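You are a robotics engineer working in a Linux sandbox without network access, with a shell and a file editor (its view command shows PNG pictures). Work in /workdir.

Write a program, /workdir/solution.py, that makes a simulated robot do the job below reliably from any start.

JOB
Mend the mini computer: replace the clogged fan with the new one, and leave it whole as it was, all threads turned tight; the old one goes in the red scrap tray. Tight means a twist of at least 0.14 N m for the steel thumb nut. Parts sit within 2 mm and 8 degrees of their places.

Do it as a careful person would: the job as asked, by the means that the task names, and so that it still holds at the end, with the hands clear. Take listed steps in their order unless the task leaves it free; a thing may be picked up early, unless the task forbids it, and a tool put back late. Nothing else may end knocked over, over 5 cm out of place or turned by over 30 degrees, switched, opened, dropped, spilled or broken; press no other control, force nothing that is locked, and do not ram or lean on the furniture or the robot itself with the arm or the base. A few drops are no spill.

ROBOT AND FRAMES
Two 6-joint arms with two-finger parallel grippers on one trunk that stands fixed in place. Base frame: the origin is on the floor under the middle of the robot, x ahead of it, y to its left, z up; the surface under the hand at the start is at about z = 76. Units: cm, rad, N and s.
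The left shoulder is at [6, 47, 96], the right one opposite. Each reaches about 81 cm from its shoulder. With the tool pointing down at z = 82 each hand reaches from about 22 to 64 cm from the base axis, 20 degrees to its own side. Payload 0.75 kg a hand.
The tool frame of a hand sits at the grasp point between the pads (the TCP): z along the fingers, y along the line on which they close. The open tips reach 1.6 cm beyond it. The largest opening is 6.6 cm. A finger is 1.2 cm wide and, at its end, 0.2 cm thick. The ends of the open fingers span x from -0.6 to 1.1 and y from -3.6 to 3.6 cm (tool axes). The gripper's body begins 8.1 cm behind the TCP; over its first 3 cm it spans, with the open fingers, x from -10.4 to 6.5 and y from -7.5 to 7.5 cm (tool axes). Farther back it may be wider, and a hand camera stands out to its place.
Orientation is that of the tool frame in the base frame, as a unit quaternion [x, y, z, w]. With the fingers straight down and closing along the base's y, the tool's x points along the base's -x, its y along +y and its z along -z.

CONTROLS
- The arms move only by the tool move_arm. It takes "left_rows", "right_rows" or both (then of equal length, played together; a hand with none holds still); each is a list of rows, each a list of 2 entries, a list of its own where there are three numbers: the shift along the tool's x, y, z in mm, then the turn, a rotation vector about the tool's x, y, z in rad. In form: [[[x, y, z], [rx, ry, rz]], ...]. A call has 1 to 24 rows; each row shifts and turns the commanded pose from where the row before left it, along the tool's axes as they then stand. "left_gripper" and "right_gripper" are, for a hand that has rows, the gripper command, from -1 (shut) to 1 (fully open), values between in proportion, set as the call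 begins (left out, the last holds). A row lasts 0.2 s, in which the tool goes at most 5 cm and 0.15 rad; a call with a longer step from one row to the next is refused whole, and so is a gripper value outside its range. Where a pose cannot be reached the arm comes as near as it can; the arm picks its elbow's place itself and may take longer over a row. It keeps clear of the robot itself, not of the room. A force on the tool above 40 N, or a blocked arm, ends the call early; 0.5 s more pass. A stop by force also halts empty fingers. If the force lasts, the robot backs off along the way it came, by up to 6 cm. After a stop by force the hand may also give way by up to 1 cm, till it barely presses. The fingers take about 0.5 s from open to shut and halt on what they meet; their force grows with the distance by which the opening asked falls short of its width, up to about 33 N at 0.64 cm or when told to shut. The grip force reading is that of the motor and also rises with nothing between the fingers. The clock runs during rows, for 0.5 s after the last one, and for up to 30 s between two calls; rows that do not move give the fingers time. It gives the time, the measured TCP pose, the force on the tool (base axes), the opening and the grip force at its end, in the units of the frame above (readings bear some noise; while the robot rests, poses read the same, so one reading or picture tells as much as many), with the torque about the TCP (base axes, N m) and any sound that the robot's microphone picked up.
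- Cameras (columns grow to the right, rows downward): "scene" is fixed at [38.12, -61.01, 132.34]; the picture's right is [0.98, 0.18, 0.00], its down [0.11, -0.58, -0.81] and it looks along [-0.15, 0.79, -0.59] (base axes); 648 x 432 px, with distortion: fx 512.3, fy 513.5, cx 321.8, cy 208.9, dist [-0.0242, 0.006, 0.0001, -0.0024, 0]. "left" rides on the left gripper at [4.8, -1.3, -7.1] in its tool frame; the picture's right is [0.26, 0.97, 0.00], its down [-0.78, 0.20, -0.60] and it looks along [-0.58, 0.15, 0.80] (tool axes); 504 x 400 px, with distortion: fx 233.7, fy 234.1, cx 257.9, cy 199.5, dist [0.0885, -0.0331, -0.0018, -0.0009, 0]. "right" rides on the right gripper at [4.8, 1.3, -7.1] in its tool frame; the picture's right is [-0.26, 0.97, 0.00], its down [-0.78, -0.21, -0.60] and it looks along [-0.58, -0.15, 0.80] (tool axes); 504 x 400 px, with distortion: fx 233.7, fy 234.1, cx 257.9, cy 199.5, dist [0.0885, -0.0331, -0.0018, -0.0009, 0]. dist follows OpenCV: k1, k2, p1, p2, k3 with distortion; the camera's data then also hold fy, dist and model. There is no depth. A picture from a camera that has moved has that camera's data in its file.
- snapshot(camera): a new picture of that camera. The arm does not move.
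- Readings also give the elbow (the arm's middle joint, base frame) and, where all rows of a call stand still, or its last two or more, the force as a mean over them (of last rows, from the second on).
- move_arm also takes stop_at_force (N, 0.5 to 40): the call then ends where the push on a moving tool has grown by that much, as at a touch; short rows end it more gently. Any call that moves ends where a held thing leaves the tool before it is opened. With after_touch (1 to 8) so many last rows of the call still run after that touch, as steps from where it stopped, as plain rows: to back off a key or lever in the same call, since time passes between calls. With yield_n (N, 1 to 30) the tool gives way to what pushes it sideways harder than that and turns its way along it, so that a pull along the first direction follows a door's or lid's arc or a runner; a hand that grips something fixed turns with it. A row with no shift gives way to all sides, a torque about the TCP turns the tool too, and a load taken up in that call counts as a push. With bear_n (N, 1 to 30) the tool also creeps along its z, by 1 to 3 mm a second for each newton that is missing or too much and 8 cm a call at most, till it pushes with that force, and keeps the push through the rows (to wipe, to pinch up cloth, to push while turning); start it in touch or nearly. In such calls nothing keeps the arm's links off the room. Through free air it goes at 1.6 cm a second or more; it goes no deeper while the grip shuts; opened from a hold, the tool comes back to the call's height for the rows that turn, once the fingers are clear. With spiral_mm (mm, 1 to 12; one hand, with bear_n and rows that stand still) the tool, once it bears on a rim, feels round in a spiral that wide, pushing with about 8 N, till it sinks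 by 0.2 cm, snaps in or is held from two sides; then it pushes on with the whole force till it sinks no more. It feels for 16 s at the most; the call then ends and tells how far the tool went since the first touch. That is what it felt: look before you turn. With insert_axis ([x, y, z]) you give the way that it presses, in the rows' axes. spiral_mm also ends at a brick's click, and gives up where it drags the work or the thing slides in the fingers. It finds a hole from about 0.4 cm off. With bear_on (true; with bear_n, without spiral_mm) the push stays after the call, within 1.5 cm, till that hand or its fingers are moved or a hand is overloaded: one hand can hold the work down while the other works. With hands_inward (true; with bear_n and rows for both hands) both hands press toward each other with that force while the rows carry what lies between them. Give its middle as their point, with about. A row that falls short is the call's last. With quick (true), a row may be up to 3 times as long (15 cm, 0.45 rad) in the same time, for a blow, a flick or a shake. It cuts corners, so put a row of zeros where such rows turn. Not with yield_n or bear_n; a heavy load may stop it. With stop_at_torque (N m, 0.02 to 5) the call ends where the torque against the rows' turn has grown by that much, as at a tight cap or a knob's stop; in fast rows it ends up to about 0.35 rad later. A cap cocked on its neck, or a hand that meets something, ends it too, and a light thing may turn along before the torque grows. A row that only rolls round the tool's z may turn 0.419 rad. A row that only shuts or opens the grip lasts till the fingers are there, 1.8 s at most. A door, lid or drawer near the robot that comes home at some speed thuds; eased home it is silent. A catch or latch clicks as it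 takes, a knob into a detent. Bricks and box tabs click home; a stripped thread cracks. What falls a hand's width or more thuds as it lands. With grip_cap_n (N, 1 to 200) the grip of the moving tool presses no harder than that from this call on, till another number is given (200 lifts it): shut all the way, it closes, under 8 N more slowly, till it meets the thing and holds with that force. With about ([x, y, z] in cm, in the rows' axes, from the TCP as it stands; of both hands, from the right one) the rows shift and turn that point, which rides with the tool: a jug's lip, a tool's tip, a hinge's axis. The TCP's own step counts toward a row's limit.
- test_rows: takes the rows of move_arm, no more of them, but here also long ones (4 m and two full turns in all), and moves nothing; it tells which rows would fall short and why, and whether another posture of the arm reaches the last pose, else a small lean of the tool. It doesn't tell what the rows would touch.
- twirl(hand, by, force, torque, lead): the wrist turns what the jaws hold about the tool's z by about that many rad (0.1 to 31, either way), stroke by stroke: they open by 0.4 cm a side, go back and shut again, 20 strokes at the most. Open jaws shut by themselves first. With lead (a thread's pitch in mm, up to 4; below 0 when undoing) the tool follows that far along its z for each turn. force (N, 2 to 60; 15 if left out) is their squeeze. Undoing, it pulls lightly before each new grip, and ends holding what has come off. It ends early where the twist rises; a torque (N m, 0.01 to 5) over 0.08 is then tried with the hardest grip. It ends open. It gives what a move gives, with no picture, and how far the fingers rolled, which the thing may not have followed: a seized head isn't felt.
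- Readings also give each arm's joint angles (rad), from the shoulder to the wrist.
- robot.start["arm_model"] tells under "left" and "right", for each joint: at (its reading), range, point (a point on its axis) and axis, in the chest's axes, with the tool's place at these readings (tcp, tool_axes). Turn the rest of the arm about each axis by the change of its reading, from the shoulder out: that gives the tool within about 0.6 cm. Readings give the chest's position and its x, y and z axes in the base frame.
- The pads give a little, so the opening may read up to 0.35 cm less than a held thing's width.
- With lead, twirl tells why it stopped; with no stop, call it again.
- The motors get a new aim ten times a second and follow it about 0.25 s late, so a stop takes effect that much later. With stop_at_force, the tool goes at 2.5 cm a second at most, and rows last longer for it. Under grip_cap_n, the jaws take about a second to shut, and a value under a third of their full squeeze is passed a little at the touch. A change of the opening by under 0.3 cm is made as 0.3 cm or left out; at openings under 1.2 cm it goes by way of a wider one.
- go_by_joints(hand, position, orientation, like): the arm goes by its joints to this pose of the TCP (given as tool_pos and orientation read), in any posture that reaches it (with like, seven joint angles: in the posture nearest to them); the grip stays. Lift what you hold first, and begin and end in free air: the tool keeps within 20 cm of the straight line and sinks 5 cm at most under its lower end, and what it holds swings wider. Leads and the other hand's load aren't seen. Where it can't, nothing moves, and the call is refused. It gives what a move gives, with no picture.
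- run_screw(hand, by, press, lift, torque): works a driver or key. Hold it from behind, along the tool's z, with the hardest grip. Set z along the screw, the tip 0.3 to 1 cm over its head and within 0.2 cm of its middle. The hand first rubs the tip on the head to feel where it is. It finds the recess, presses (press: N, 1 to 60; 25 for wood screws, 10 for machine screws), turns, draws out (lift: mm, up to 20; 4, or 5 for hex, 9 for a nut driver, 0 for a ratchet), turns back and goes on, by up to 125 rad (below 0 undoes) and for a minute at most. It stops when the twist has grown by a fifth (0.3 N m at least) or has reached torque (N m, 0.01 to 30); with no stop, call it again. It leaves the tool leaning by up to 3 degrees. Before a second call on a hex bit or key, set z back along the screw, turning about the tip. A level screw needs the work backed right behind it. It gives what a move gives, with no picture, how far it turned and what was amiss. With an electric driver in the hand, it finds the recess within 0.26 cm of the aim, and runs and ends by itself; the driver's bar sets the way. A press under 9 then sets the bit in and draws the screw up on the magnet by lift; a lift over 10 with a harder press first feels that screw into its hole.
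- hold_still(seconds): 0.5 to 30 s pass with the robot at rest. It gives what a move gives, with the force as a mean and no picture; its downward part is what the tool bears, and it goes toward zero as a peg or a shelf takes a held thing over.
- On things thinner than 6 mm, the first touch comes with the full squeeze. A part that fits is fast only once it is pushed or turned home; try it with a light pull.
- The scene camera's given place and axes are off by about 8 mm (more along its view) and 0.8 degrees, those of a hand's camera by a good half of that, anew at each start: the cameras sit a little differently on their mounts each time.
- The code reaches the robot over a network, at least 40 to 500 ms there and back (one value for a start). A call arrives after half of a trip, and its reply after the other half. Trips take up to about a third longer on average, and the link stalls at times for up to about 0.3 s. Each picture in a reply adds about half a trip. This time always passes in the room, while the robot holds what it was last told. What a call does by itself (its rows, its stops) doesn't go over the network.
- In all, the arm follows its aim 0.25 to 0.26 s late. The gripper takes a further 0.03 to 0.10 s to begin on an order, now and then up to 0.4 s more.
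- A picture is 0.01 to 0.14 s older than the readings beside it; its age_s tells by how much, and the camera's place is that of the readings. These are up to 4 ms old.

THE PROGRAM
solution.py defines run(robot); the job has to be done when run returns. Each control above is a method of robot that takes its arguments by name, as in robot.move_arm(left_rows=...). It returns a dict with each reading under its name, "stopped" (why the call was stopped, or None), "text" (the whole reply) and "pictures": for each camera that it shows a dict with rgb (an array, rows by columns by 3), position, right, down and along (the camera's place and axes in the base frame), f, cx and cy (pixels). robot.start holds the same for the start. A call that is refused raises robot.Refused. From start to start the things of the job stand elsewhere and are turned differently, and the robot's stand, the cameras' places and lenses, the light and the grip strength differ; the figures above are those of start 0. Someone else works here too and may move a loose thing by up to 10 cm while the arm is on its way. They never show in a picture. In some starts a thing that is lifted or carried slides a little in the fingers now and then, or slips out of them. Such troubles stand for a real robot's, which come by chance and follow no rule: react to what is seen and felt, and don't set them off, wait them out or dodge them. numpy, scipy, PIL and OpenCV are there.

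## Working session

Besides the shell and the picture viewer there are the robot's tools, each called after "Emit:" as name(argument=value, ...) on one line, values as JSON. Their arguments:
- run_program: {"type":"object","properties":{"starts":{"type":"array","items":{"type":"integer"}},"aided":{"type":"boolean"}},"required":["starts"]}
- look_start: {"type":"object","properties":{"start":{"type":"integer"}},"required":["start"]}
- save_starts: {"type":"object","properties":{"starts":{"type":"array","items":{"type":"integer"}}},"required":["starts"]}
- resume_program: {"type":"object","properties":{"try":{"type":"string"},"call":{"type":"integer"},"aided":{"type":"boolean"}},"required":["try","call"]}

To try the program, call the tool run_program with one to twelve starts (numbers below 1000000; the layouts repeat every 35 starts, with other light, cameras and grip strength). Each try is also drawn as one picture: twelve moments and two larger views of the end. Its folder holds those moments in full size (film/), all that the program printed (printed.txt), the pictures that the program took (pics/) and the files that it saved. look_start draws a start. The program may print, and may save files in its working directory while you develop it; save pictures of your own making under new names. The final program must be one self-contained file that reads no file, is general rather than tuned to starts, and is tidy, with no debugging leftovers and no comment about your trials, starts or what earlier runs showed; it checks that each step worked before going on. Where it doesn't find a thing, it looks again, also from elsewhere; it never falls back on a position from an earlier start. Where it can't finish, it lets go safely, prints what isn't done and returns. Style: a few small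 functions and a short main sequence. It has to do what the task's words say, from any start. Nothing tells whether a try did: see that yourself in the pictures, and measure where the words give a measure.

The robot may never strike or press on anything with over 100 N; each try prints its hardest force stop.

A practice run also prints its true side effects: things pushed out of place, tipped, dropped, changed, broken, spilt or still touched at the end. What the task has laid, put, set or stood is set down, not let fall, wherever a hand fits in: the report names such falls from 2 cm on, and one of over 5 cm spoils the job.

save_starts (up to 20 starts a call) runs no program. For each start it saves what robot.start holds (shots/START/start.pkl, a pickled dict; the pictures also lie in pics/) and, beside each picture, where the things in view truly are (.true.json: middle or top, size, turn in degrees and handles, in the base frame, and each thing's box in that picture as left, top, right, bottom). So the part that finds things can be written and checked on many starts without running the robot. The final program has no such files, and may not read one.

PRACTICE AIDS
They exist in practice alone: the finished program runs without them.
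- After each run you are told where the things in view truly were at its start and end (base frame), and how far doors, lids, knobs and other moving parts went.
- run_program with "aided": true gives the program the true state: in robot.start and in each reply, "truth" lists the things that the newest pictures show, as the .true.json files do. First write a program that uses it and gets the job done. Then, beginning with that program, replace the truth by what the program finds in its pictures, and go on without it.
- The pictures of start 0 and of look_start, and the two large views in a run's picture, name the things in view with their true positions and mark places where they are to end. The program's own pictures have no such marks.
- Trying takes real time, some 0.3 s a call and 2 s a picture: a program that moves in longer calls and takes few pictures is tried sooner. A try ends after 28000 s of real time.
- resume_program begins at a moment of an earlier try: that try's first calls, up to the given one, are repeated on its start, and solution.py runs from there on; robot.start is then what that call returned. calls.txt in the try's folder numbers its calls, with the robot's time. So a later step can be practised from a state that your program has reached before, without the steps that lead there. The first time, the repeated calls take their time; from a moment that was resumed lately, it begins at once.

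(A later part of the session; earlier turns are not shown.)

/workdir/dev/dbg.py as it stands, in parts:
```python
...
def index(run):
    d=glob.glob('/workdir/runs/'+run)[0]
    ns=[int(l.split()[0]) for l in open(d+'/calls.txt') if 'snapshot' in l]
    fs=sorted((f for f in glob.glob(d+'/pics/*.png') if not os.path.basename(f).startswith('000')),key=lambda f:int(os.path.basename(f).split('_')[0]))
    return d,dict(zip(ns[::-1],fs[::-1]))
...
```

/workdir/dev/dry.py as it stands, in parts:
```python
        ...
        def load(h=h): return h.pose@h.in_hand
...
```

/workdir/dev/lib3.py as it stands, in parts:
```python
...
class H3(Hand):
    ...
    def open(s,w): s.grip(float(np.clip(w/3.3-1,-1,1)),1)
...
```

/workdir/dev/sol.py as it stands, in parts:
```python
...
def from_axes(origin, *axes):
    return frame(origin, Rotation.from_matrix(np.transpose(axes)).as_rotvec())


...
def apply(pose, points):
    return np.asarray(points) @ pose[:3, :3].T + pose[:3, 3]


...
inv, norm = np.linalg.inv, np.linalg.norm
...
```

View /workdir/runs/076_start593/film.png

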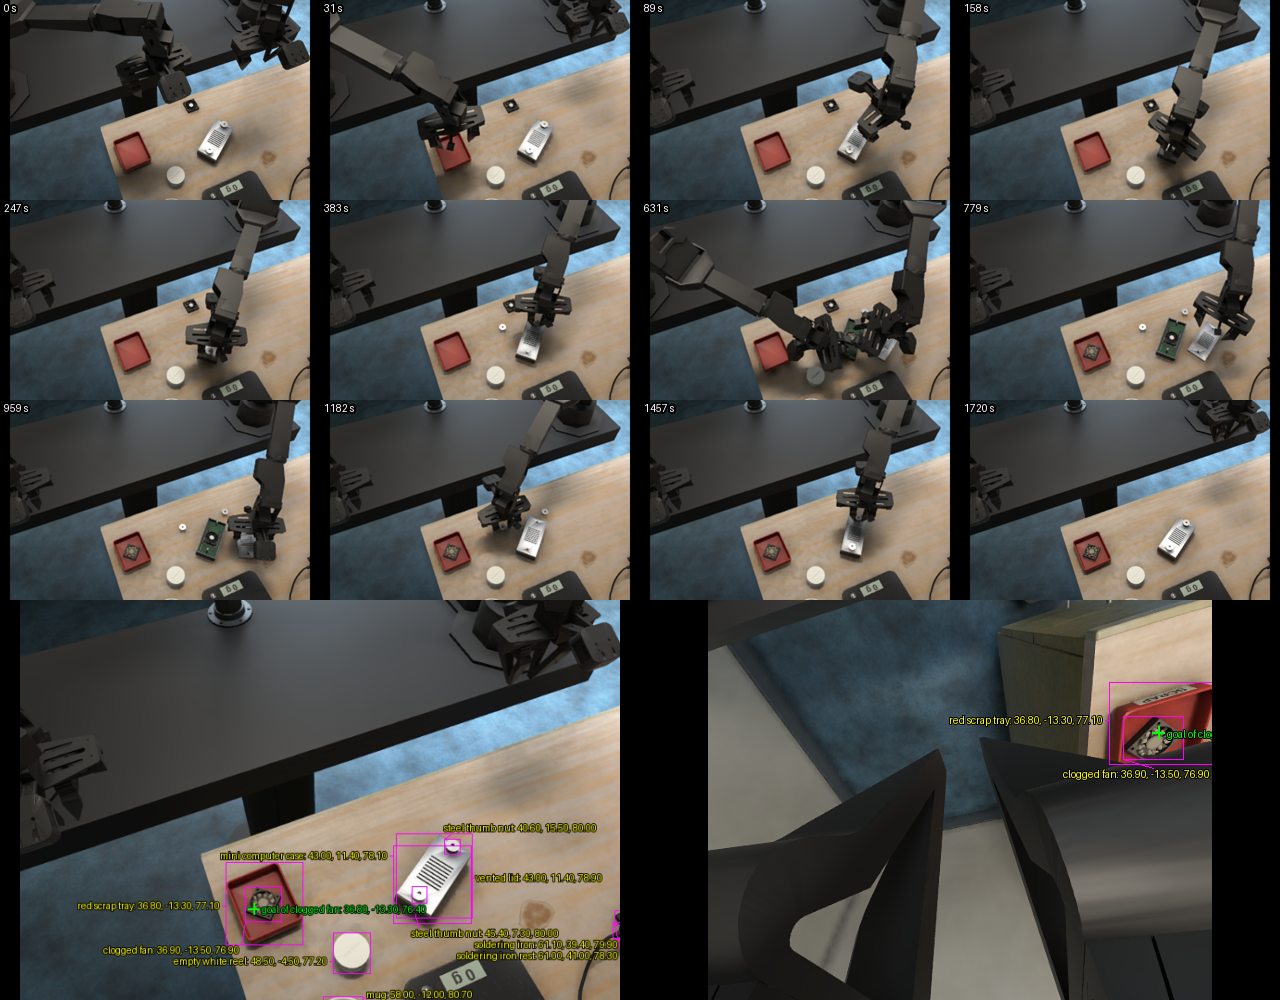

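Emit:
run_program(starts=[596,597,598,599,600,601,602,603,604,605,606,607])

```text
start 596: the program ran to its end; ended at 1295 s after 850 calls; force stops 0; side effects: none; picture: runs/077_start596/film.png
truly, at the start (base frame, cm): mini computer case middle [44.2, 12.5, 78.1], turned -12.0 degrees; vented lid middle [44.2, 12.5, 78.9], turned -12.0 degrees; new fan middle [42.9, 2.7, 76.5], turned -175.0 degrees; steel thumb nut middle [39.5, 13.5, 80.0], turned -12.0 degrees; steel thumb nut middle [48.9, 11.5, 80.0], turned -12.0 degrees; clogged fan middle [44.2, 12.5, 77.9], turned -12.0 degrees; red scrap tray top [35.0, -19.0, 76.4], turned -85.0 degrees; red scrap tray middle [35.0, -19.0, 77.1], turned -85.0 degrees; empty white reel middle [48.5, -14.5, 77.2], turned -70.0 degrees; soldering iron middle [61.1, 29.4, 79.9], turned -90.0 degrees; green practice board middle [54.5, 41.5, 77.4], turned -90.0 degrees; steel board holder middle [54.5, 41.5, 76.7], turned -90.0 degrees; kitchen scale tare button middle [57.4, -7.5, 77.9], slid to -0.0 (shut 0.0, open 0.2); soldering iron rest middle [61.0, 31.0, 78.3], turned -90.0 degrees; mug middle [58.0, -22.0, 80.7], turned -120.0 degrees; lid middle [72.0, -23.0, 97.0], turned -70.0 degrees
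truly, at the end (base frame, cm): mini computer case middle [42.8, 14.1, 78.1], turned -4.0 degrees; vented lid middle [42.8, 14.1, 78.9], turned -4.0 degrees; new fan middle [42.8, 14.1, 77.9], turned -94.0 degrees; steel thumb nut middle [38.0, 14.4, 80.0], turned 35.0 degrees; steel thumb nut middle [47.6, 13.7, 80.0], turned -10.0 degrees; clogged fan middle [35.0, -18.9, 76.9], turned 95.0 degrees; red scrap tray top [35.1, -18.7, 76.4], turned -85.0 degrees; red scrap tray middle [35.1, -18.7, 77.1], turned -85.0 degrees; empty white reel middle [48.5, -14.5, 77.2], turned -70.0 degrees; mug middle [58.0, -22.0, 80.7], turned -120.0 degrees; kitchen scale tare button middle [57.4, -7.5, 77.9], slid to -0.0 (shut 0.0, open 0.2)
truly, parts that move: kitchen scale tare button slides from 0 (shut) to 2 (open) mm: -0 at the start, -0 to -0 on the way, -0 at the end; top desk drawer slides from 0 (shut) to 360 (open) mm: 0 at the start, 0 to 0 on the way, 0 at the end; soldering switch slides from 0 (shut) to 12 (open) mm: 0 at the start, 0 to 0 on the way, 0 at the end; spray head slides from 0 (shut) to 5 (open) mm: -0 at the start, -0 to -0 on the way, -0 at the end

start 597: the program ran to its end; ended at 1336 s after 820 calls; force stops 0; side effects: none; picture: runs/077_start597/film.png
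truly, at the start (base frame, cm): mini computer case middle [39.5, 15.7, 78.1], turned -61.0 degrees; vented lid middle [39.5, 15.7, 78.9], turned -61.0 degrees; new fan middle [44.5, -1.5, 76.5], turned -24.0 degrees; steel thumb nut middle [37.2, 19.9, 80.0], turned -61.0 degrees; steel thumb nut middle [41.9, 11.5, 80.0], turned -61.0 degrees; red scrap tray top [41.7, -17.9, 76.4], turned -78.0 degrees; red scrap tray middle [41.7, -17.9, 77.1], turned -78.0 degrees; empty white reel middle [53.5, -9.5, 77.2], turned -70.0 degrees; soldering iron middle [66.1, 34.4, 79.9], turned -90.0 degrees; kitchen scale tare button middle [62.4, -2.5, 77.9], slid to -0.0 (shut 0.0, open 0.2); mug middle [63.0, -17.0, 80.7], turned -120.0 degrees; green practice board middle [59.5, 46.5, 77.4], turned -90.0 degrees; soldering iron rest middle [66.0, 36.0, 78.3], turned -90.0 degrees; steel board holder middle [59.5, 46.5, 76.7], turned -90.0 degrees; top desk drawer middle [48.5, -1.9, 61.8], slid to 0.0 (shut 0.0, open 36.0); kitchen scale middle [71.0, 3.0, 76.9], turned -90.0 degrees
truly, at the end (base frame, cm): mini computer case middle [40.0, 15.9, 78.1], turned -60.0 degrees; vented lid middle [40.1, 15.9, 78.9], turned -60.0 degrees; new fan middle [40.0, 15.9, 77.9], turned -150.0 degrees; steel thumb nut middle [37.6, 20.0, 80.0], turned -81.0 degrees; steel thumb nut middle [42.4, 11.7, 80.0], turned -76.0 degrees; clogged fan middle [41.8, -17.9, 76.9], turned 87.0 degrees; red scrap tray top [41.7, -17.9, 76.4], turned -78.0 degrees; red scrap tray middle [41.7, -17.9, 77.1], turned -78.0 degrees; empty white reel middle [53.5, -9.5, 77.2], turned -70.0 degrees; soldering iron middle [66.1, 34.4, 79.9], turned -90.0 degrees; mug middle [63.0, -17.0, 80.7],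 turned -120.0 degrees; soldering iron rest middle [66.0, 36.0, 78.3], turned -90.0 degrees
truly, parts that move: kitchen scale tare button slides from 0 (shut) to 2 (open) mm: -0 at the start, -0 to -0 on the way, -0 at the end; top desk drawer slides from 0 (shut) to 360 (open) mm: 0 at the start, 0 to 0 on the way, 0 at the end; middle desk drawer slides from 0 (shut) to 360 (open) mm: 0 at the start, 0 to 0 on the way, 0 at the end

start 598: the program ran to its end; ended at 1280 s after 758 calls; force stops 0; side effects: none; picture: runs/077_start598/film.png
truly, at the start (base frame, cm): mini computer case middle [42.7, 7.8, 78.1], turned -86.0 degrees; vented lid middle [42.7, 7.8, 78.9], turned -86.0 degrees; new fan middle [29.6, 9.8, 76.5], turned -67.0 degrees; steel thumb nut middle [42.4, 12.6, 80.0], turned -86.0 degrees; steel thumb nut middle [43.0, 3.0, 80.0], turned -86.0 degrees; clogged fan middle [42.7, 7.8, 77.9], turned -86.0 degrees; red scrap tray top [33.8, -6.8, 76.4], turned -109.0 degrees; red scrap tray middle [33.8, -6.8, 77.1], turned -109.0 degrees; empty white reel middle [48.5, -4.5, 77.2], turned -70.0 degrees; mug middle [58.0, -12.0, 80.7], turned -120.0 degrees; kitchen scale tare button middle [57.4, 2.5, 77.9], slid to -0.0 (shut 0.0, open 0.2); soldering iron middle [61.1, 39.4, 79.9], turned -90.0 degrees; lid middle [72.0, -13.0, 97.0], turned -70.0 degrees; kitchen scale middle [66.0, 8.0, 76.9], turned -90.0 degrees; soldering iron rest middle [61.0, 41.0, 78.3], turned -90.0 degrees; water bottle middle [72.0, -13.0, 86.6], turned -70.0 degrees
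truly, at the end (base frame, cm): mini computer case middle [40.4, 10.0, 78.1], turned -81.0 degrees; vented lid middle [40.3, 10.0, 78.9], turned -81.0 degrees; new fan middle [40.4, 10.0, 77.9], turned 99.0 degrees; steel thumb nut middle [39.7, 14.8, 80.0], turned -78.0 degrees; steel thumb nut middle [41.1, 5.3, 80.0], turned -89.0 degrees; clogged fan middle [33.7, -6.9, 76.9], turned 56.0 degrees; red scrap tray top [33.8, -6.8, 76.4], turned -109.0 degrees; red scrap tray middle [33.8, -6.8, 77.1], turned -109.0 degrees; empty white reel middle [48.5, -4.5, 77.2], turned -70.0 degrees; mug middle [58.0, -12.0, 80.7], turned -120.0 degrees
truly, parts that move: kitchen scale tare button slides from 0 (shut) to 2 (open) mm: -0 at the start, -0 to -0 on the way, -0 at the end; top desk drawer slides from 0 (shut) to 360 (open) mm: 0 at the start, 0 to 0 on the way, 0 at the end; soldering switch slides from 0 (shut) to 12 (open) mm: 0 at the start, 0 to 0 on the way, 0 at the end; middle desk drawer slides from 0 (shut) to 360 (open) mm: 0 at the start, 0 to 0 on the way, 0 at the end

start 599: the program ran to its end; ended at 1123 s after 741 calls; force stops 0; side effects: none; picture: runs/077_start599/film.png
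truly, at the start (base frame, cm): mini computer case middle [40.5, 13.7, 78.1], turned -92.0 degrees; vented lid middle [40.5, 13.7, 78.9], turned -92.0 degrees; new fan middle [32.5, 1.0, 76.5], turned 70.0 degrees; steel thumb nut middle [40.7, 18.5, 80.0], turned -92.0 degrees; steel thumb nut middle [40.4, 8.9, 80.0], turned -92.0 degrees; clogged fan middle [40.5, 13.7, 77.9], turned -92.0 degrees; red scrap tray top [35.1, -15.8, 76.4], turned -61.0 degrees; red scrap tray middle [35.1, -15.8, 77.1], turned -61.0 degrees; empty white reel middle [48.5, -14.5, 77.2], turned -70.0 degrees; kitchen scale tare button middle [57.4, -7.5, 77.9], slid to -0.0 (shut 0.0, open 0.2); soldering iron middle [61.1, 29.4, 79.9], turned -90.0 degrees; mug middle [58.0, -22.0, 80.7], turned -120.0 degrees; green practice board middle [54.5, 41.5, 77.4], turned -90.0 degrees; steel board holder middle [54.5, 41.5, 76.7], turned -90.0 degrees; soldering iron rest middle [61.0, 31.0, 78.3], turned -90.0 degrees; kitchen scale middle [66.0, -2.0, 76.9], turned -90.0 degrees
truly, at the end (base frame, cm): mini computer case middle [40.5, 13.8, 78.1], turned -93.0 degrees; vented lid middle [40.5, 13.8, 78.9], turned -93.0 degrees; new fan middle [40.5, 13.8, 77.9], turned -93.0 degrees; steel thumb nut middle [40.8, 18.6, 80.0], turned -45.0 degrees; steel thumb nut middle [40.2, 9.0, 80.0], turned -116.0 degrees; clogged fan middle [35.1, -15.7, 76.9], turned 89.0 degrees; red scrap tray top [35.1, -15.8, 76.4], turned -61.0 degrees; red scrap tray middle [35.1, -15.8, 77.1], turned -61.0 degrees; empty white reel middle [48.5, -14.5, 77.2], turned -70.0 degrees; green practice board middle [54.5, 41.5, 77.4], turned -90.0 degrees; steel board holder middle [54.5, 41.5, 76.7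], turned -90.0 degrees; mug middle [58.0, -22.0, 80.7], turned -120.0 degrees; soldering iron middle [61.1, 29.4, 79.9], turned -90.0 degrees; soldering iron rest middle [61.0, 31.0, 78.3], turned -90.0 degrees
truly, parts that move: kitchen scale tare button slides from 0 (shut) to 2 (open) mm: -0 at the start, -0 to -0 on the way, -0 at the end; top desk drawer slides from 0 (shut) to 360 (open) mm: 0 at the start, 0 to 0 on the way, 0 at the end; spray head slides from 0 (shut) to 5 (open) mm: -0 at the start, -0 to -0 on the way, -0 at the end

start 600: the program ran to its end; ended at 1145 s after 775 calls; force stops 0; side effects: none; picture: runs/077_start600/film.png
truly, at the start (base frame, cm): mini computer case middle [36.5, 3.7, 78.1], turned -152.0 degrees; vented lid middle [36.5, 3.7, 78.9], turned -152.0 degrees; new fan middle [45.1, -9.9, 76.5], turned 38.0 degrees; steel thumb nut middle [40.7, 6.0, 80.0], turned -152.0 degrees; steel thumb nut middle [32.2, 1.5, 80.0], turned -152.0 degrees; clogged fan middle [36.5, 3.7, 77.9], turned -152.0 degrees; red scrap tray top [32.6, -9.5, 76.4], turned 100.0 degrees; red scrap tray middle [32.6, -9.5, 77.1], turned 100.0 degrees; empty white reel middle [48.5, -24.5, 77.2], turned -70.0 degrees; soldering iron middle [61.1, 19.4, 79.9], turned -90.0 degrees; green practice board middle [54.5, 31.5, 77.4], turned -90.0 degrees; steel board holder middle [54.5, 31.5, 76.7], turned -90.0 degrees; kitchen scale tare button middle [57.4, -17.5, 77.9], slid to -0.0 (shut 0.0, open 0.2); soldering iron rest middle [61.0, 21.0, 78.3], turned -90.0 degrees; mug middle [58.0, -32.0, 80.7], turned -120.0 degrees; kitchen scale middle [66.0, -12.0, 76.9], turned -90.0 degrees
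truly, at the end (base frame, cm): mini computer case middle [34.9, 5.7, 78.1], turned -138.0 degrees; vented lid middle [34.9, 5.7, 78.9], turned -139.0 degrees; new fan middle [34.9, 5.7, 77.9], turned 42.0 degrees; steel thumb nut middle [38.5, 8.9, 80.0], turned -151.0 degrees; steel thumb nut middle [31.4, 2.5, 80.0], turned -155.0 degrees; clogged fan middle [33.0, -9.5, 76.9], turned -170.0 degrees; red scrap tray top [32.6, -9.5, 76.4], turned 100.0 degrees; empty white reel middle [48.5, -24.5, 77.2], turned -70.0 degrees; red scrap tray middle [32.6, -9.5, 77.1], turned 100.0 degrees; green practice board middle [54.5, 31.5, 77.4], turned -90.0 degrees; steel board holder middle [54.5, 31.5, 76.7], turned -90.0 degrees; mug middle [58.0, -32.0, 80.7], turned -120.0 degrees; top desk drawer middle [43.5, -16.9, 61.8], slid to 0.0 (shut 0.0, open 36.0)
truly, parts that move: kitchen scale tare button slides from 0 (shut) to 2 (open) mm: -0 at the start, -0 to -0 on the way, -0 at the end; top desk drawer slides from 0 (shut) to 360 (open) mm: 0 at the start, 0 to 0 on the way, 0 at the end; spray head slides from 0 (shut) to 5 (open) mm: -0 at the start, -0 to -0 on the way, -0 at the end; soldering switch slides from 0 (shut) to 12 (open) mm: 0 at the start, 0 to 0 on the way, 0 at the end

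start 601: the program ran to its end; ended at 1300 s after 781 calls; force stops 0; side effects: none; picture: runs/077_start601/film.png
truly, at the start (base frame, cm): mini computer case middle [46.0, 2.4, 78.1], turned -107.0 degrees; vented lid middle [46.0, 2.4, 78.9], turned -107.0 degrees; new fan middle [37.5, -8.3, 76.5], turned 103.0 degrees; steel thumb nut middle [47.4, 7.0, 80.0], turned -107.0 degrees; steel thumb nut middle [44.6, -2.2, 80.0], turned -107.0 degrees; red scrap tray top [36.1, -20.5, 76.4], turned 12.0 degrees; empty white reel middle [48.5, -24.5, 77.2], turned -70.0 degrees; red scrap tray middle [36.1, -20.5, 77.1], turned 12.0 degrees; mug middle [58.0, -32.0, 80.7], turned -120.0 degrees; soldering iron middle [61.1, 19.5, 79.9], turned -90.0 degrees; kitchen scale tare button middle [57.4, -17.5, 77.9], slid to -0.0 (shut 0.0, open 0.2); green practice board middle [54.5, 31.5, 77.4], turned -90.0 degrees; steel board holder middle [54.5, 31.5, 76.7], turned -90.0 degrees; soldering iron rest middle [61.0, 21.0, 78.3], turned -90.0 degrees; lid middle [72.0, -33.0, 97.0], turned -70.0 degrees; water bottle middle [72.0, -33.0, 86.6], turned -70.0 degrees
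truly, at the end (base frame, cm): mini computer case middle [46.1, 2.7, 78.1], turned -105.0 degrees; vented lid middle [46.1, 2.7, 78.9], turned -105.0 degrees; new fan middle [46.1, 2.7, 77.9], turned -15.0 degrees; steel thumb nut middle [47.4, 7.4, 80.0], turned -57.0 degrees; steel thumb nut middle [44.9, -1.9, 80.0], turned -142.0 degrees; clogged fan middle [36.2, -20.5, 76.9], turned 177.0 degrees; red scrap tray top [36.1, -20.5, 76.4], turned 12.0 degrees; red scrap tray middle [36.1, -20.5, 77.1], turned 12.0 degrees; empty white reel middle [48.5, -24.5, 77.2], turned -70.0 degrees; green practice board middle [54.5, 31.5, 77.4], turned -90.0 degrees; steel board holder middle [54.5, 31.5, 76.7], turned -90.0 degrees; mug middle [58.0, -32.0, 80.7], turned -120.0 degrees; top desk drawer middle [43.5, -16.9, 61.8], slid to 0.0 (shut 0.0, open 36.0); soldering iron rest middle [61.0, 21.0, 78.3], turned -90.0 degrees; soldering iron middle [61.1, 19.5, 79.9], turned -90.0 degrees
truly, parts that move: kitchen scale tare button slides from 0 (shut) to 2 (open) mm: -0 at the start, -0 to -0 on the way, -0 at the end; top desk drawer slides from 0 (shut) to 360 (open) mm: 0 at the start, 0 to 0 on the way, 0 at the end; spray head slides from 0 (shut) to 5 (open) mm: -0 at the start, -0 to -0 on the way, -0 at the end; second bay contact spring slides from 0 (shut) to 2 (open) mm: -0 at the start, -0 to -0 on the way, -0 at the end; soldering switch slides from 0 (shut) to 12 (open) mm: 0 at the start, 0 to 0 on the way, 0 at the end
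take off lid: stopped in row 10 (left hand): the held thing left the tool; the commanded pose is now the measured one

start 602: the program ran to its end; ended at 1253 s after 811 calls; force stops 0; side effects: none; picture: runs/077_start602/film.png
truly, at the start (base frame, cm): mini computer case middle [37.9, -5.2, 78.1], turned -82.0 degrees; vented lid middle [37.9, -5.2, 78.9], turned -82.0 degrees; new fan middle [49.6, 12.5, 76.5], turned -59.0 degrees; steel thumb nut middle [37.2, -0.5, 80.0], turned -82.0 degrees; steel thumb nut middle [38.5, -10.0, 80.0], turned -82.0 degrees; red scrap tray top [52.5, -3.3, 76.4], turned -163.0 degrees; empty white reel middle [53.5, -19.5, 77.2], turned -70.0 degrees; red scrap tray middle [52.5, -3.3, 77.1], turned -163.0 degrees; mug middle [63.0, -27.0, 80.7], turned -120.0 degrees; kitchen scale tare button middle [62.4, -12.5, 77.9], slid to -0.0 (shut 0.0, open 0.2); soldering iron middle [66.1, 24.4, 79.9], turned -90.0 degrees; green practice board middle [59.5, 36.5, 77.4], turned -90.0 degrees; lid middle [77.0, -28.0, 97.0], turned -70.0 degrees; steel board holder middle [59.5, 36.5, 76.7], turned -90.0 degrees; soldering iron rest middle [66.0, 26.0, 78.3], turned -90.0 degrees
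truly, at the end (base frame, cm): mini computer case middle [37.5, -5.0, 78.1], turned -84.0 degrees; vented lid middle [37.6, -5.0, 78.9], turned -84.0 degrees; new fan middle [37.5, -5.0, 77.9], turned 96.0 degrees; steel thumb nut middle [37.0, -0.3, 80.0], turned -14.0 degrees; steel thumb nut middle [38.1, -9.8, 80.0], turned -95.0 degrees; clogged fan middle [52.4, -3.3, 76.9], turned -73.0 degrees; red scrap tray top [52.4, -3.3, 76.4], turned -163.0 degrees; empty white reel middle [53.5, -19.5, 77.2], turned -70.0 degrees; mug middle [63.0, -27.0, 80.7], turned -120.0 degrees; red scrap tray middle [52.4, -3.3, 77.1], turned -163.0 degrees
truly, parts that move: kitchen scale tare button slides from 0 (shut) to 2 (open) mm: -0 at the start, -0 to -0 on the way, -0 at the end; top desk drawer slides from 0 (shut) to 360 (open) mm: 0 at the start, 0 to 0 on the way, 0 at the end; spray head slides from 0 (shut) to 5 (open) mm: -0 at the start, -0 to -0 on the way, -0 at the end; middle desk drawer slides from 0 (shut) to 360 (open) mm: 0 at the start, 0 to 0 on the way, 0 at the end

start 603: the program ran to its end; ended at 1153 s after 737 calls; force stops 0; side effects: none; picture: runs/077_start603/film.png
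truly, at the start (base frame, cm): mini computer case middle [43.1, 5.6, 78.1], turned -116.0 degrees; vented lid middle [43.1, 5.6, 78.9], turned -116.0 degrees; new fan middle [46.4, -7.4, 76.5], turned 131.0 degrees; steel thumb nut middle [45.3, 9.9, 80.0], turned -116.0 degrees; steel thumb nut middle [41.0, 1.3, 80.0], turned -116.0 degrees; clogged fan middle [43.1, 5.6, 77.9], turned -116.0 degrees; red scrap tray top [46.9, -21.7, 76.4], turned -82.0 degrees; red scrap tray middle [46.9, -21.7, 77.1], turned -82.0 degrees; empty white reel middle [58.5, -14.5, 77.2], turned -70.0 degrees; mug middle [68.0, -22.0, 80.7], turned -120.0 degrees; kitchen scale tare button middle [67.4, -7.5, 77.9], slid to -0.0 (shut 0.0, open 0.2)
truly, at the end (base frame, cm): mini computer case middle [43.6, 5.5, 78.1], turned -115.0 degrees; vented lid middle [43.6, 5.5, 78.9], turned -116.0 degrees; new fan middle [43.6, 5.5, 77.9], turned 155.0 degrees; steel thumb nut middle [45.7, 9.8, 80.0], turned -74.0 degrees; steel thumb nut middle [41.6, 1.2, 80.0], turned -80.0 degrees; clogged fan middle [46.9, -21.5, 76.9], turned -98.0 degrees; red scrap tray top [47.0, -21.7, 76.4], turned -82.0 degrees; red scrap tray middle [47.0, -21.7, 77.1], turned -82.0 degrees; empty white reel middle [58.5, -14.5, 77.2], turned -70.0 degrees
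truly, parts that move: kitchen scale tare button slides from 0 (shut) to 2 (open) mm: -0 at the start, -0 to -0 on the way, -0 at the end; top desk drawer slides from 0 (shut) to 360 (open) mm: 0 at the start, 0 to 0 on the way, 0 at the end; middle desk drawer slides from 0 (shut) to 360 (open) mm: 0 at the start, 0 to 0 on the way, 0 at the end

start 604: the program ran to its end; ended at 1141 s after 719 calls; force stops 0; side effects: none; picture: runs/077_start604/film.png
truly, at the start (base frame, cm): mini computer case middle [43.4, 16.3, 78.1], turned -22.0 degrees; vented lid middle [43.4, 16.3, 78.9], turned -22.0 degrees; new fan middle [35.3, -0.2, 76.5], turned 135.0 degrees; steel thumb nut middle [38.9, 18.1, 80.0], turned -22.0 degrees; steel thumb nut middle [47.8, 14.5, 80.0], turned -22.0 degrees; clogged fan middle [43.4, 16.3, 77.9], turned -22.0 degrees; red scrap tray top [37.7, -10.2, 76.4], turned -86.0 degrees; red scrap tray middle [37.7, -10.2, 77.1], turned -86.0 degrees; empty white reel middle [48.5, -4.5, 77.2], turned -70.0 degrees; mug middle [58.0, -12.0, 80.7], turned -120.0 degrees; kitchen scale tare button middle [57.4, 2.5, 77.9], slid to -0.0 (shut 0.0, open 0.2); soldering iron middle [61.1, 39.4, 79.9], turned -90.0 degrees; soldering iron rest middle [61.0, 41.0, 78.3], turned -90.0 degrees; steel board holder middle [54.5, 51.5, 76.7], turned -90.0 degrees; kitchen scale middle [66.0, 8.0, 76.9], turned -90.0 degrees; water bottle middle [72.0, -13.0, 86.6], turned -70.0 degrees
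truly, at the end (base frame, cm): mini computer case middle [43.1, 15.5, 78.1], turned -24.0 degrees; vented lid middle [43.1, 15.5, 78.9], turned -24.0 degrees; new fan middle [43.1, 15.5, 77.9], turned 156.0 degrees; steel thumb nut middle [38.7, 17.4, 80.0], turned -25.0 degrees; steel thumb nut middle [47.4, 13.5, 80.0], turned -33.0 degrees; clogged fan middle [37.7, -10.2, 76.9], turned 49.0 degrees; red scrap tray top [37.7, -10.1, 76.4], turned -86.0 degrees; red scrap tray middle [37.7, -10.1, 77.1], turned -86.0 degrees; empty white reel middle [48.5, -4.5, 77.2], turned -70.0 degrees; mug middle [58.0, -12.0, 80.7], turned -120.0 degrees
truly, parts that move: kitchen scale tare button slides from 0 (shut) to 2 (open) mm: -0 at the start, -0 to -0 on the way, -0 at the end; top desk drawer slides from 0 (shut) to 360 (open) mm: 0 at the start, 0 to 0 on the way, 0 at the end; soldering switch slides from 0 (shut) to 12 (open) mm: 0 at the start, 0 to 0 on the way, 0 at the end; middle desk drawer slides from 0 (shut) to 360 (open) mm: 0 at the start, 0 to 0 on the way, 0 at the end

start 605: the program ran to its end; ended at 1413 s after 838 calls; force stops 0; side effects: none; picture: runs/077_start605/film.png
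truly, at the start (base frame, cm): mini computer case middle [35.5, 6.9, 78.1], turned -57.0 degrees; vented lid middle [35.5, 6.9, 78.9], turned -57.0 degrees; new fan middle [39.0, -11.1, 76.5], turned 87.0 degrees; steel thumb nut middle [32.9, 10.9, 80.0], turned -57.0 degrees; steel thumb nut middle [38.1, 2.8, 80.0], turned -57.0 degrees; red scrap tray top [52.0, 6.1, 76.4], turned -76.0 degrees; empty white reel middle [53.5, -9.5, 77.2], turned -70.0 degrees; red scrap tray middle [52.0, 6.1, 77.1], turned -76.0 degrees; mug middle [63.0, -17.0, 80.7], turned -120.0 degrees; kitchen scale tare button middle [62.4, -2.5, 77.9], slid to -0.0 (shut 0.0, open 0.2); lid middle [77.0, -18.0, 97.0], turned -70.0 degrees
truly, at the end (base frame, cm): mini computer case middle [37.3, 8.8, 78.1], turned -61.0 degrees; vented lid middle [37.3, 8.8, 78.9], turned -61.0 degrees; new fan middle [37.3, 8.8, 77.9], turned 119.0 degrees; steel thumb nut middle [35.0, 13.0, 80.0], turned -17.0 degrees; steel thumb nut middle [39.6, 4.6, 80.0], turned -77.0 degrees; clogged fan middle [52.0, 6.1, 76.9], turned 28.0 degrees; red scrap tray top [52.0, 6.1, 76.4], turned -76.0 degrees; empty white reel middle [53.5, -9.5, 77.2], turned -70.0 degrees; green practice board middle [59.5, 46.5, 77.4], turned -90.0 degrees; steel board holder middle [59.5, 46.5, 76.7], turned -90.0 degrees; red scrap tray middle [52.0, 6.1, 77.1], turned -76.0 degrees; soldering iron middle [66.1, 34.5, 79.9], turned -90.0 degrees; mug middle [63.0, -17.0, 80.7], turned -120.0 degrees
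truly, parts that move: kitchen scale tare button slides from 0 (shut) to 2 (open) mm: -0 at the start, -0 to -0 on the way, -0 at the end; top desk drawer slides from 0 (shut) to 360 (open) mm: 0 at the start, 0 to 0 on the way, 0 at the end; middle desk drawer slides from 0 (shut) to 360 (open) mm: 0 at the start, 0 to 0 on the way, 0 at the end
screw on nut: a pose is out of reach

start 606: the program ran to its end; ended at 1249 s after 703 calls; force stops 0; side effects: none; picture: runs/077_start606/film.png
truly, at the start (base frame, cm): mini computer case middle [40.9, 7.0, 78.1], turned -105.0 degrees; vented lid middle [40.9, 7.0, 78.9], turned -105.0 degrees; new fan middle [30.5, 7.4, 76.5], turned 158.0 degrees; steel thumb nut middle [42.1, 11.7, 80.0], turned -105.0 degrees; steel thumb nut middle [39.7, 2.4, 80.0], turned -105.0 degrees; clogged fan middle [40.9, 7.0, 77.9], turned -105.0 degrees; red scrap tray top [38.2, -12.2, 76.4], turned -83.0 degrees; red scrap tray middle [38.2, -12.2, 77.1], turned -83.0 degrees; empty white reel middle [48.5, -4.5, 77.2], turned -70.0 degrees; mug middle [58.0, -12.0, 80.7], turned -120.0 degrees; kitchen scale tare button middle [57.4, 2.5, 77.9], slid to -0.0 (shut 0.0, open 0.2)
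truly, at the end (base frame, cm): mini computer case middle [39.9, 6.7, 78.1], turned -105.0 degrees; vented lid middle [39.8, 6.7, 78.9], turned -105.0 degrees; new fan middle [39.9, 6.7, 77.9], turned -15.0 degrees; steel thumb nut middle [41.1, 11.4, 80.0], turned -111.0 degrees; steel thumb nut middle [38.6, 2.1, 80.0], turned -113.0 degrees; clogged fan middle [38.3, -12.4, 76.9], turned -173.0 degrees; red scrap tray top [38.2, -12.2, 76.4], turned -83.0 degrees; red scrap tray middle [38.2, -12.2, 77.1], turned -83.0 degrees; empty white reel middle [48.5, -4.5, 77.2], turned -70.0 degrees; mug middle [58.0, -12.0, 80.7], turned -120.0 degrees
truly, parts that move: kitchen scale tare button slides from 0 (shut) to 2 (open) mm: -0 at the start, -0 to -0 on the way, -0 at the end; top desk drawer slides from 0 (shut) to 360 (open) mm: 0 at the start, 0 to 0 on the way, 0 at the end; soldering switch slides from 0 (shut) to 12 (open) mm: 0 at the start, 0 to 0 on the way, 0 at the end; middle desk drawer slides from 0 (shut) to 360 (open) mm: 0 at the start, 0 to 0 on the way, 0 at the end

start 607: the program ran to its end; ended at 1310 s after 817 calls; force stops 0; side effects: empty reel was pushed out of place; picture: runs/077_start607/film.png
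truly, at the start (base frame, cm): mini computer case middle [51.3, 16.6, 78.1], turned -119.0 degrees; vented lid middle [51.3, 16.6, 78.9], turned -119.0 degrees; new fan middle [39.0, 3.9, 76.5], turned -173.0 degrees; steel thumb nut middle [53.7, 20.8, 80.0], turned -119.0 degrees; steel thumb nut middle [49.0, 12.4, 80.0], turned -119.0 degrees; red scrap tray top [42.0, -5.2, 76.4], turned 99.0 degrees; red scrap tray middle [42.0, -5.2, 77.1], turned 99.0 degrees; empty white reel middle [53.5, 0.5, 77.2], turned -70.0 degrees; soldering iron middle [66.1, 44.4, 79.9], turned -90.0 degrees; soldering iron rest middle [66.0, 46.0, 78.3], turned -90.0 degrees; kitchen scale tare button middle [62.4, 7.5, 77.9], slid to -0.0 (shut 0.0, open 0.2); mug middle [63.0, -7.0, 80.7], turned -120.0 degrees; steel board holder middle [59.5, 56.5, 76.7], turned -90.0 degrees
truly, at the end (base frame, cm): mini computer case middle [51.8, 16.5, 78.1], turned -119.0 degrees; vented lid middle [51.7, 16.6, 78.9], turned -119.0 degrees; new fan middle [51.8, 16.5, 77.9], turned -29.0 degrees; steel thumb nut middle [54.1, 20.7, 80.0], turned -74.0 degrees; steel thumb nut middle [49.4, 12.4, 80.0], turned -80.0 degrees; clogged fan middle [42.2, -5.3, 76.9], turned 84.0 degrees; red scrap tray top [42.0, -5.2, 76.4], turned 99.0 degrees; red scrap tray middle [42.0, -5.2, 77.1], turned 99.0 degrees
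truly, parts that move: kitchen scale tare button slides from 0 (shut) to 2 (open) mm: -0 at the start, -0 to -0 on the way, -0 at the end; top desk drawer slides from 0 (shut) to 360 (open) mm: 0 at the start, 0 to 0 on the way, 0 at the end; middle desk drawer slides from 0 (shut) to 360 (open) mm: 0 at the start, 0 to 0 on the way, 0 at the end
scrap old fan: the hands could not both get at the case where it stood
put on lid: the lid lies where no hand gets at it
```

View /workdir/runs/077_start607/film.png

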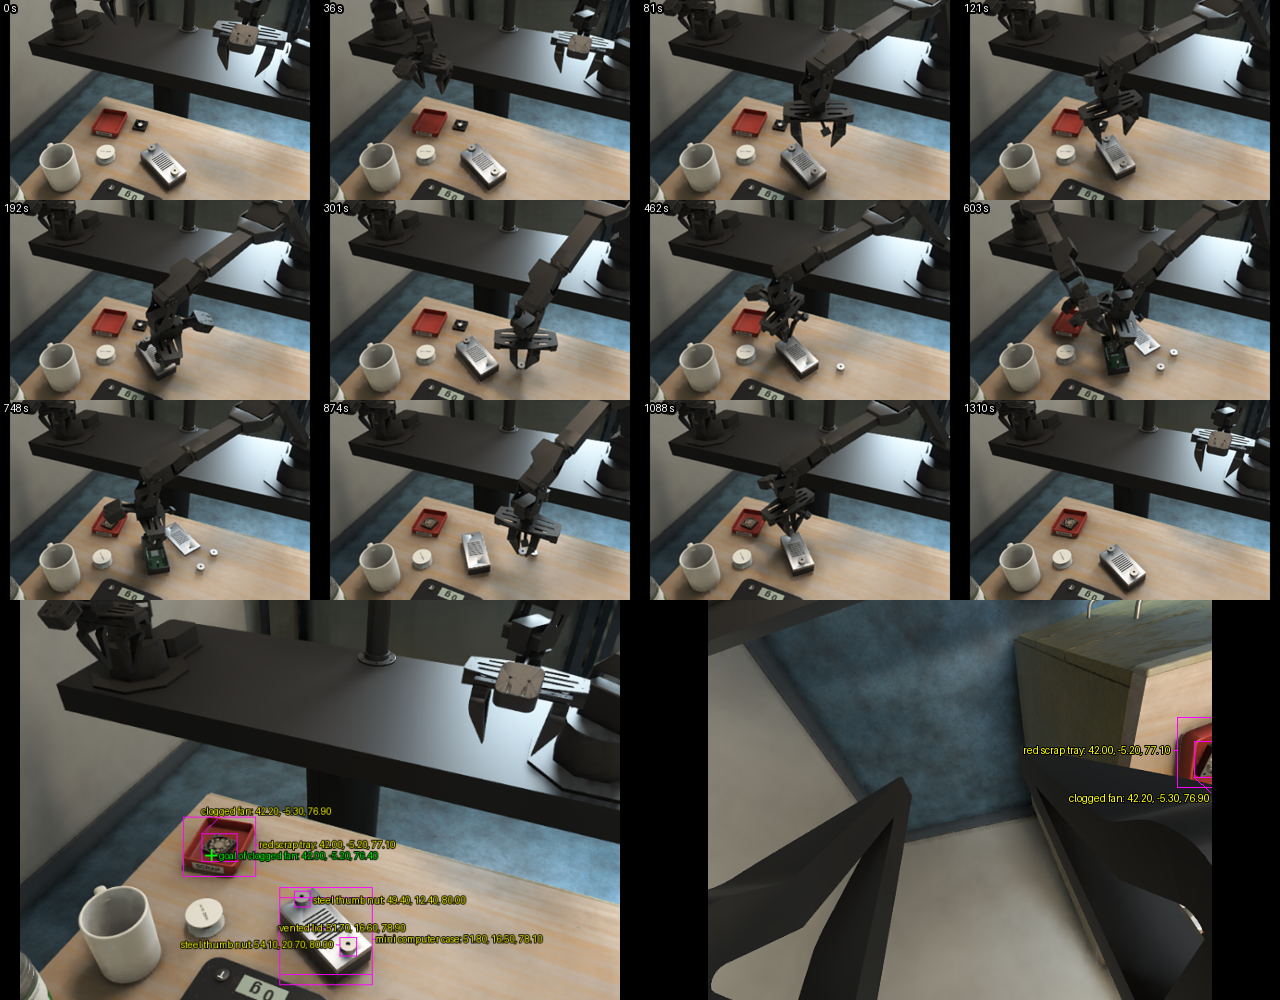

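```bash
cd /workdir; cmp solution.py dev/sol.py && echo same; ls runs/077_start607/film; cat dev/pv.py
```

```text
same
00_0s.png
01_36s.png
02_81s.png
03_121s.png
04_192s.png
05_301s.png
06_462s.png
07_603s.png
08_748s.png
09_874s.png
10_1088s.png
11_1310s.png
"""pv.py scale cols [crop=l,t,r,b] run:n ...  raw or annotated pictures"""
from dbg import *
sc=float(sys.argv[1]);ims=[];run=None;crop=(0,0,1008,640)
for a in sys.argv[3:]:
    if a.startswith('crop='): crop=tuple(map(int,a[5:].split(',')));continue
    if ':' in a: run,a=a.split(':')
    n=min(index(run)[1],key=lambda k:abs(k-int(a)));f='%s/v/%04d.jpg'%(index(run)[0],n)
    im=cv2.imread(f) if os.path.exists(f) else cv2.resize(shot(run,n)['rgb'][...,::-1],(1008,800 if shot(run,n)['rgb'].shape[0]==400 else 672))
    im=cv2.resize(im[crop[1]:crop[3],crop[0]:crop[2]],None,fx=sc,fy=sc,interpolation=cv2.INTER_AREA);cv2.putText(im,str(n),(4,im.shape[0]-6),0,.5,(0,255,255),1);ims.append(im)
sheet(ims,int(sys.argv[2]))
```

```bash
cd /workdir/dev; cat > t7.py <<'E'
from dbg import *
run='077_start607'
d,ix=index(run)
T={int(l.split()[0]):float(l.split()[1]) for l in open(d+'/calls.txt') if l[0].isdigit()}
def nominal(s): return from_axes([4.8, -1.27 * s, -7.06], [.2562 * s, .9666, 0], [-.7758, .2055 * s, -.5966], [-.5767, .1532 * s, .8025])
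for n in sorted(ix):
    if 575<T[n]<760 and 'scene' not in ix[n]:
        j=json.load(open(ix[n][:-4]+'.json'));s=1 if 'left' in ix[n] else -1
        P=from_axes(j['position'],j['right'],j['down'],j['along'])@inv(nominal(s))
        print(n,T[n],'LR'[s<0],P[:3,3].round(1),'x',P[:3,0].round(1),'z',P[:3,2].round(1),'bulk',apply(P,[-8.2,0,-10.2]).round(0))
E
python t7.py; python - <<'E'
import cv2,numpy as np
ims=[cv2.resize(cv2.imread('/workdir/runs/077_start607/film/'+f)[170:400,60:440],None,fx=1.6,fy=1.6) for f in ('07_603s.png','08_748s.png')]
cv2.imwrite('/workdir/dev/o.png',np.hstack(ims))
E
```

```text
359 581.9 L [47.6 13.6 84.4] x [-0.5  0.8 -0.2] z [ 0.1 -0.2 -1. ] bulk [51.  9. 96.]
362 586.2 L [48.1 12.8 82.5] x [-0.6  0.8 -0.2] z [ 0.2 -0.2 -1. ] bulk [51.  8. 94.]
364 588.1 L [48.2 12.6 82.5] x [-0.6  0.8 -0.3] z [ 0.2 -0.2 -1. ] bulk [51.  8. 94.]
366 590.5 L [48.1 12.5 80.8] x [-0.6  0.8 -0.3] z [ 0.2 -0.2 -1. ] bulk [51.  8. 93.]
368 592.4 L [48.  12.4 80.5] x [-0.6  0.8 -0.3] z [ 0.2 -0.2 -1. ] bulk [51.  8. 92.]
370 594.5 L [48.3 12.7 80.6] x [-0.6  0.8 -0.3] z [ 0.2 -0.2 -1. ] bulk [51.  8. 92.]
372 596.5 L [48.1 12.6 80.5] x [-0.6  0.8 -0.3] z [ 0.2 -0.2 -1. ] bulk [51.  8. 92.]
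374 598.6 L [48.  12.6 79.4] x [-0.6  0.8 -0.3] z [ 0.2 -0.2 -1. ] bulk [51.  8. 91.]
385 620.5 L [47.2  3.1 81. ] x [ 0.   1.  -0.2] z [ 0.  -0.2 -1. ] bulk [47. -2. 93.]
386 620.8 L [47.2  3.1 81. ] x [ 0.   1.  -0.2] z [ 0.  -0.2 -1. ] bulk [47. -2. 93.]
392 630.1 L [47.2  2.9 81.2] x [ 0.   1.  -0.2] z [ 0.  -0.2 -1. ] bulk [47. -3. 93.]
400 646.8 R [47.   1.4 82.7] x [-0.   0.9  0.5] z [ 0.   0.5 -0.9] bulk [ 47. -11.  88.]
402 650.2 R [47.1  2.1 78.8] x [-0.   0.9  0.5] z [ 0.   0.5 -0.9] bulk [ 47. -10.  84.]
404 652.7 R [47.3  2.3 78.2] x [-0.   0.9  0.5] z [ 0.   0.5 -0.9] bulk [ 47. -10.  84.]
406 654.8 R [47.3  2.4 78.2] x [-0.   0.9  0.5] z [ 0.   0.5 -0.9] bulk [ 47. -10.  83.]
408 656.9 R [47.3  2.5 78.1] x [-0.   0.9  0.5] z [ 0.   0.5 -0.9] bulk [ 47. -10.  83.]
410 659.1 R [46.7  2.8 78. ] x [-0.   0.9  0.5] z [ 0.   0.5 -0.9] bulk [47. -9. 83.]
412 661.3 R [46.6  2.7 77.4] x [-0.   0.9  0.5] z [ 0.   0.5 -0.9] bulk [46. -9. 83.]
420 683.5 R [41.5 -5.1 85.8] x [ 0.9 -0.   0.5] z [ 0.5 -0.1 -0.9] bulk [29. -4. 90.]
422 687.7 R [41.2 -5.2 80.5] x [ 0.9 -0.   0.5] z [ 0.5 -0.1 -0.9] bulk [29. -4. 85.]
424 689.8 R [41.3 -4.7 81.4] x [ 0.9 -0.   0.5] z [ 0.5 -0.1 -0.9] bulk [29. -4. 86.]
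425 690.3 R [41.3 -4.7 81.4] x [ 0.9 -0.   0.5] z [ 0.5 -0.1 -0.9] bulk [29. -4. 86.]
431 699.0 R [41.7 -4.9 82.2] x [ 0.8 -0.   0.5] z [ 0.5 -0.1 -0.8] bulk [29. -4. 86.]
440 724.2 L [36.9  4.3 83.3] x [1.  0.1 0. ] z [ 0. -0. -1.] bulk [29.  4. 93.]
444 730.7 L [38.6  3.8 79.1] x [1.  0.2 0. ] z [ 0. -0. -1.] bulk [30.  2. 89.]
446 733.0 L [38.6  3.7 77.8] x [1.  0.2 0. ] z [ 0. -0. -1.] bulk [30.  2. 88.]
451 743.8 L [48.3 12.3 86.5] x [-0.6  0.8 -0. ] z [ 0.  0. -1.] bulk [53.  6. 97.]
453 747.6 L [48.2 12.2 82.6] x [-0.6  0.8 -0. ] z [ 0.  0. -1.] bulk [53.  6. 93.]
454 748.2 L [48.2 12.2 82.6] x [-0.6  0.8 -0. ] z [ 0.  0. -1.] bulk [53.  6. 93.]
456 750.3 L [48.2 12.4 80.7] x [-0.6  0.8  0. ] z [ 0.  0. -1.] bulk [53.  6. 91.]
458 752.4 L [48.1 12.5 80.1] x [-0.6  0.8  0. ] z [ 0.  0. -1.] bulk [53.  6. 90.]
460 754.4 L [48.2 12.5 80.1] x [-0.6  0.8  0. ] z [ 0.  0. -1.] bulk [53.  6. 90.]
```

View /workdir/dev/o.png

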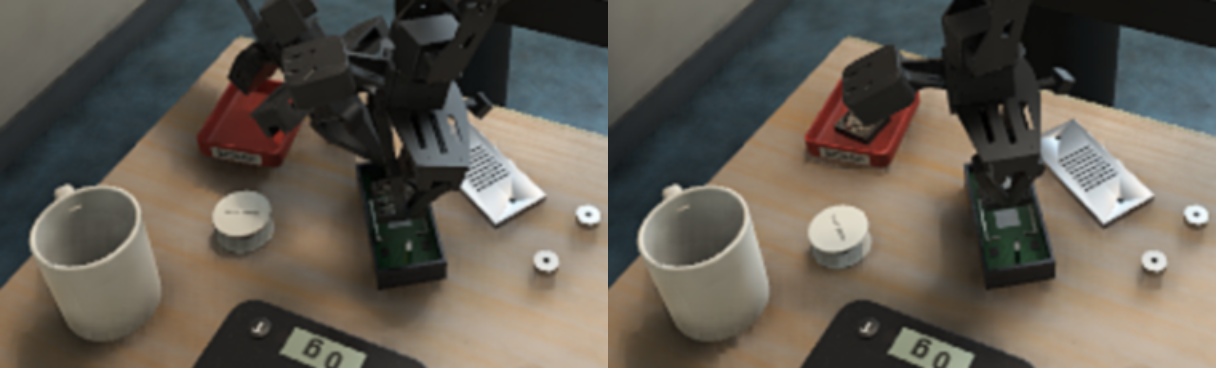

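```bash
cd /workdir/dev; cmp sol.py /workdir/solution.py && echo same; wc -l sol.py; ls src; cat pv.py | head -40
```

```text
same
1665 sol.py
a_geom.py
b_models.py
c_picture.py
d_arm.py
e_hand.py
f_table.py
g_bench.py
h_job.py
"""pv.py scale cols [crop=l,t,r,b] run:n ...  raw or annotated pictures"""
from dbg import *
sc=float(sys.argv[1]);ims=[];run=None;crop=(0,0,1008,640)
for a in sys.argv[3:]:
    if a.startswith('crop='): crop=tuple(map(int,a[5:].split(',')));continue
    if ':' in a: run,a=a.split(':')
    n=min(index(run)[1],key=lambda k:abs(k-int(a)));f='%s/v/%04d.jpg'%(index(run)[0],n)
    im=cv2.imread(f) if os.path.exists(f) else cv2.resize(shot(run,n)['rgb'][...,::-1],(1008,800 if shot(run,n)['rgb'].shape[0]==400 else 672))
    im=cv2.resize(im[crop[1]:crop[3],crop[0]:crop[2]],None,fx=sc,fy=sc,interpolation=cv2.INTER_AREA);cv2.putText(im,str(n),(4,im.shape[0]-6),0,.5,(0,255,255),1);ims.append(im)
sheet(ims,int(sys.argv[2]))
```

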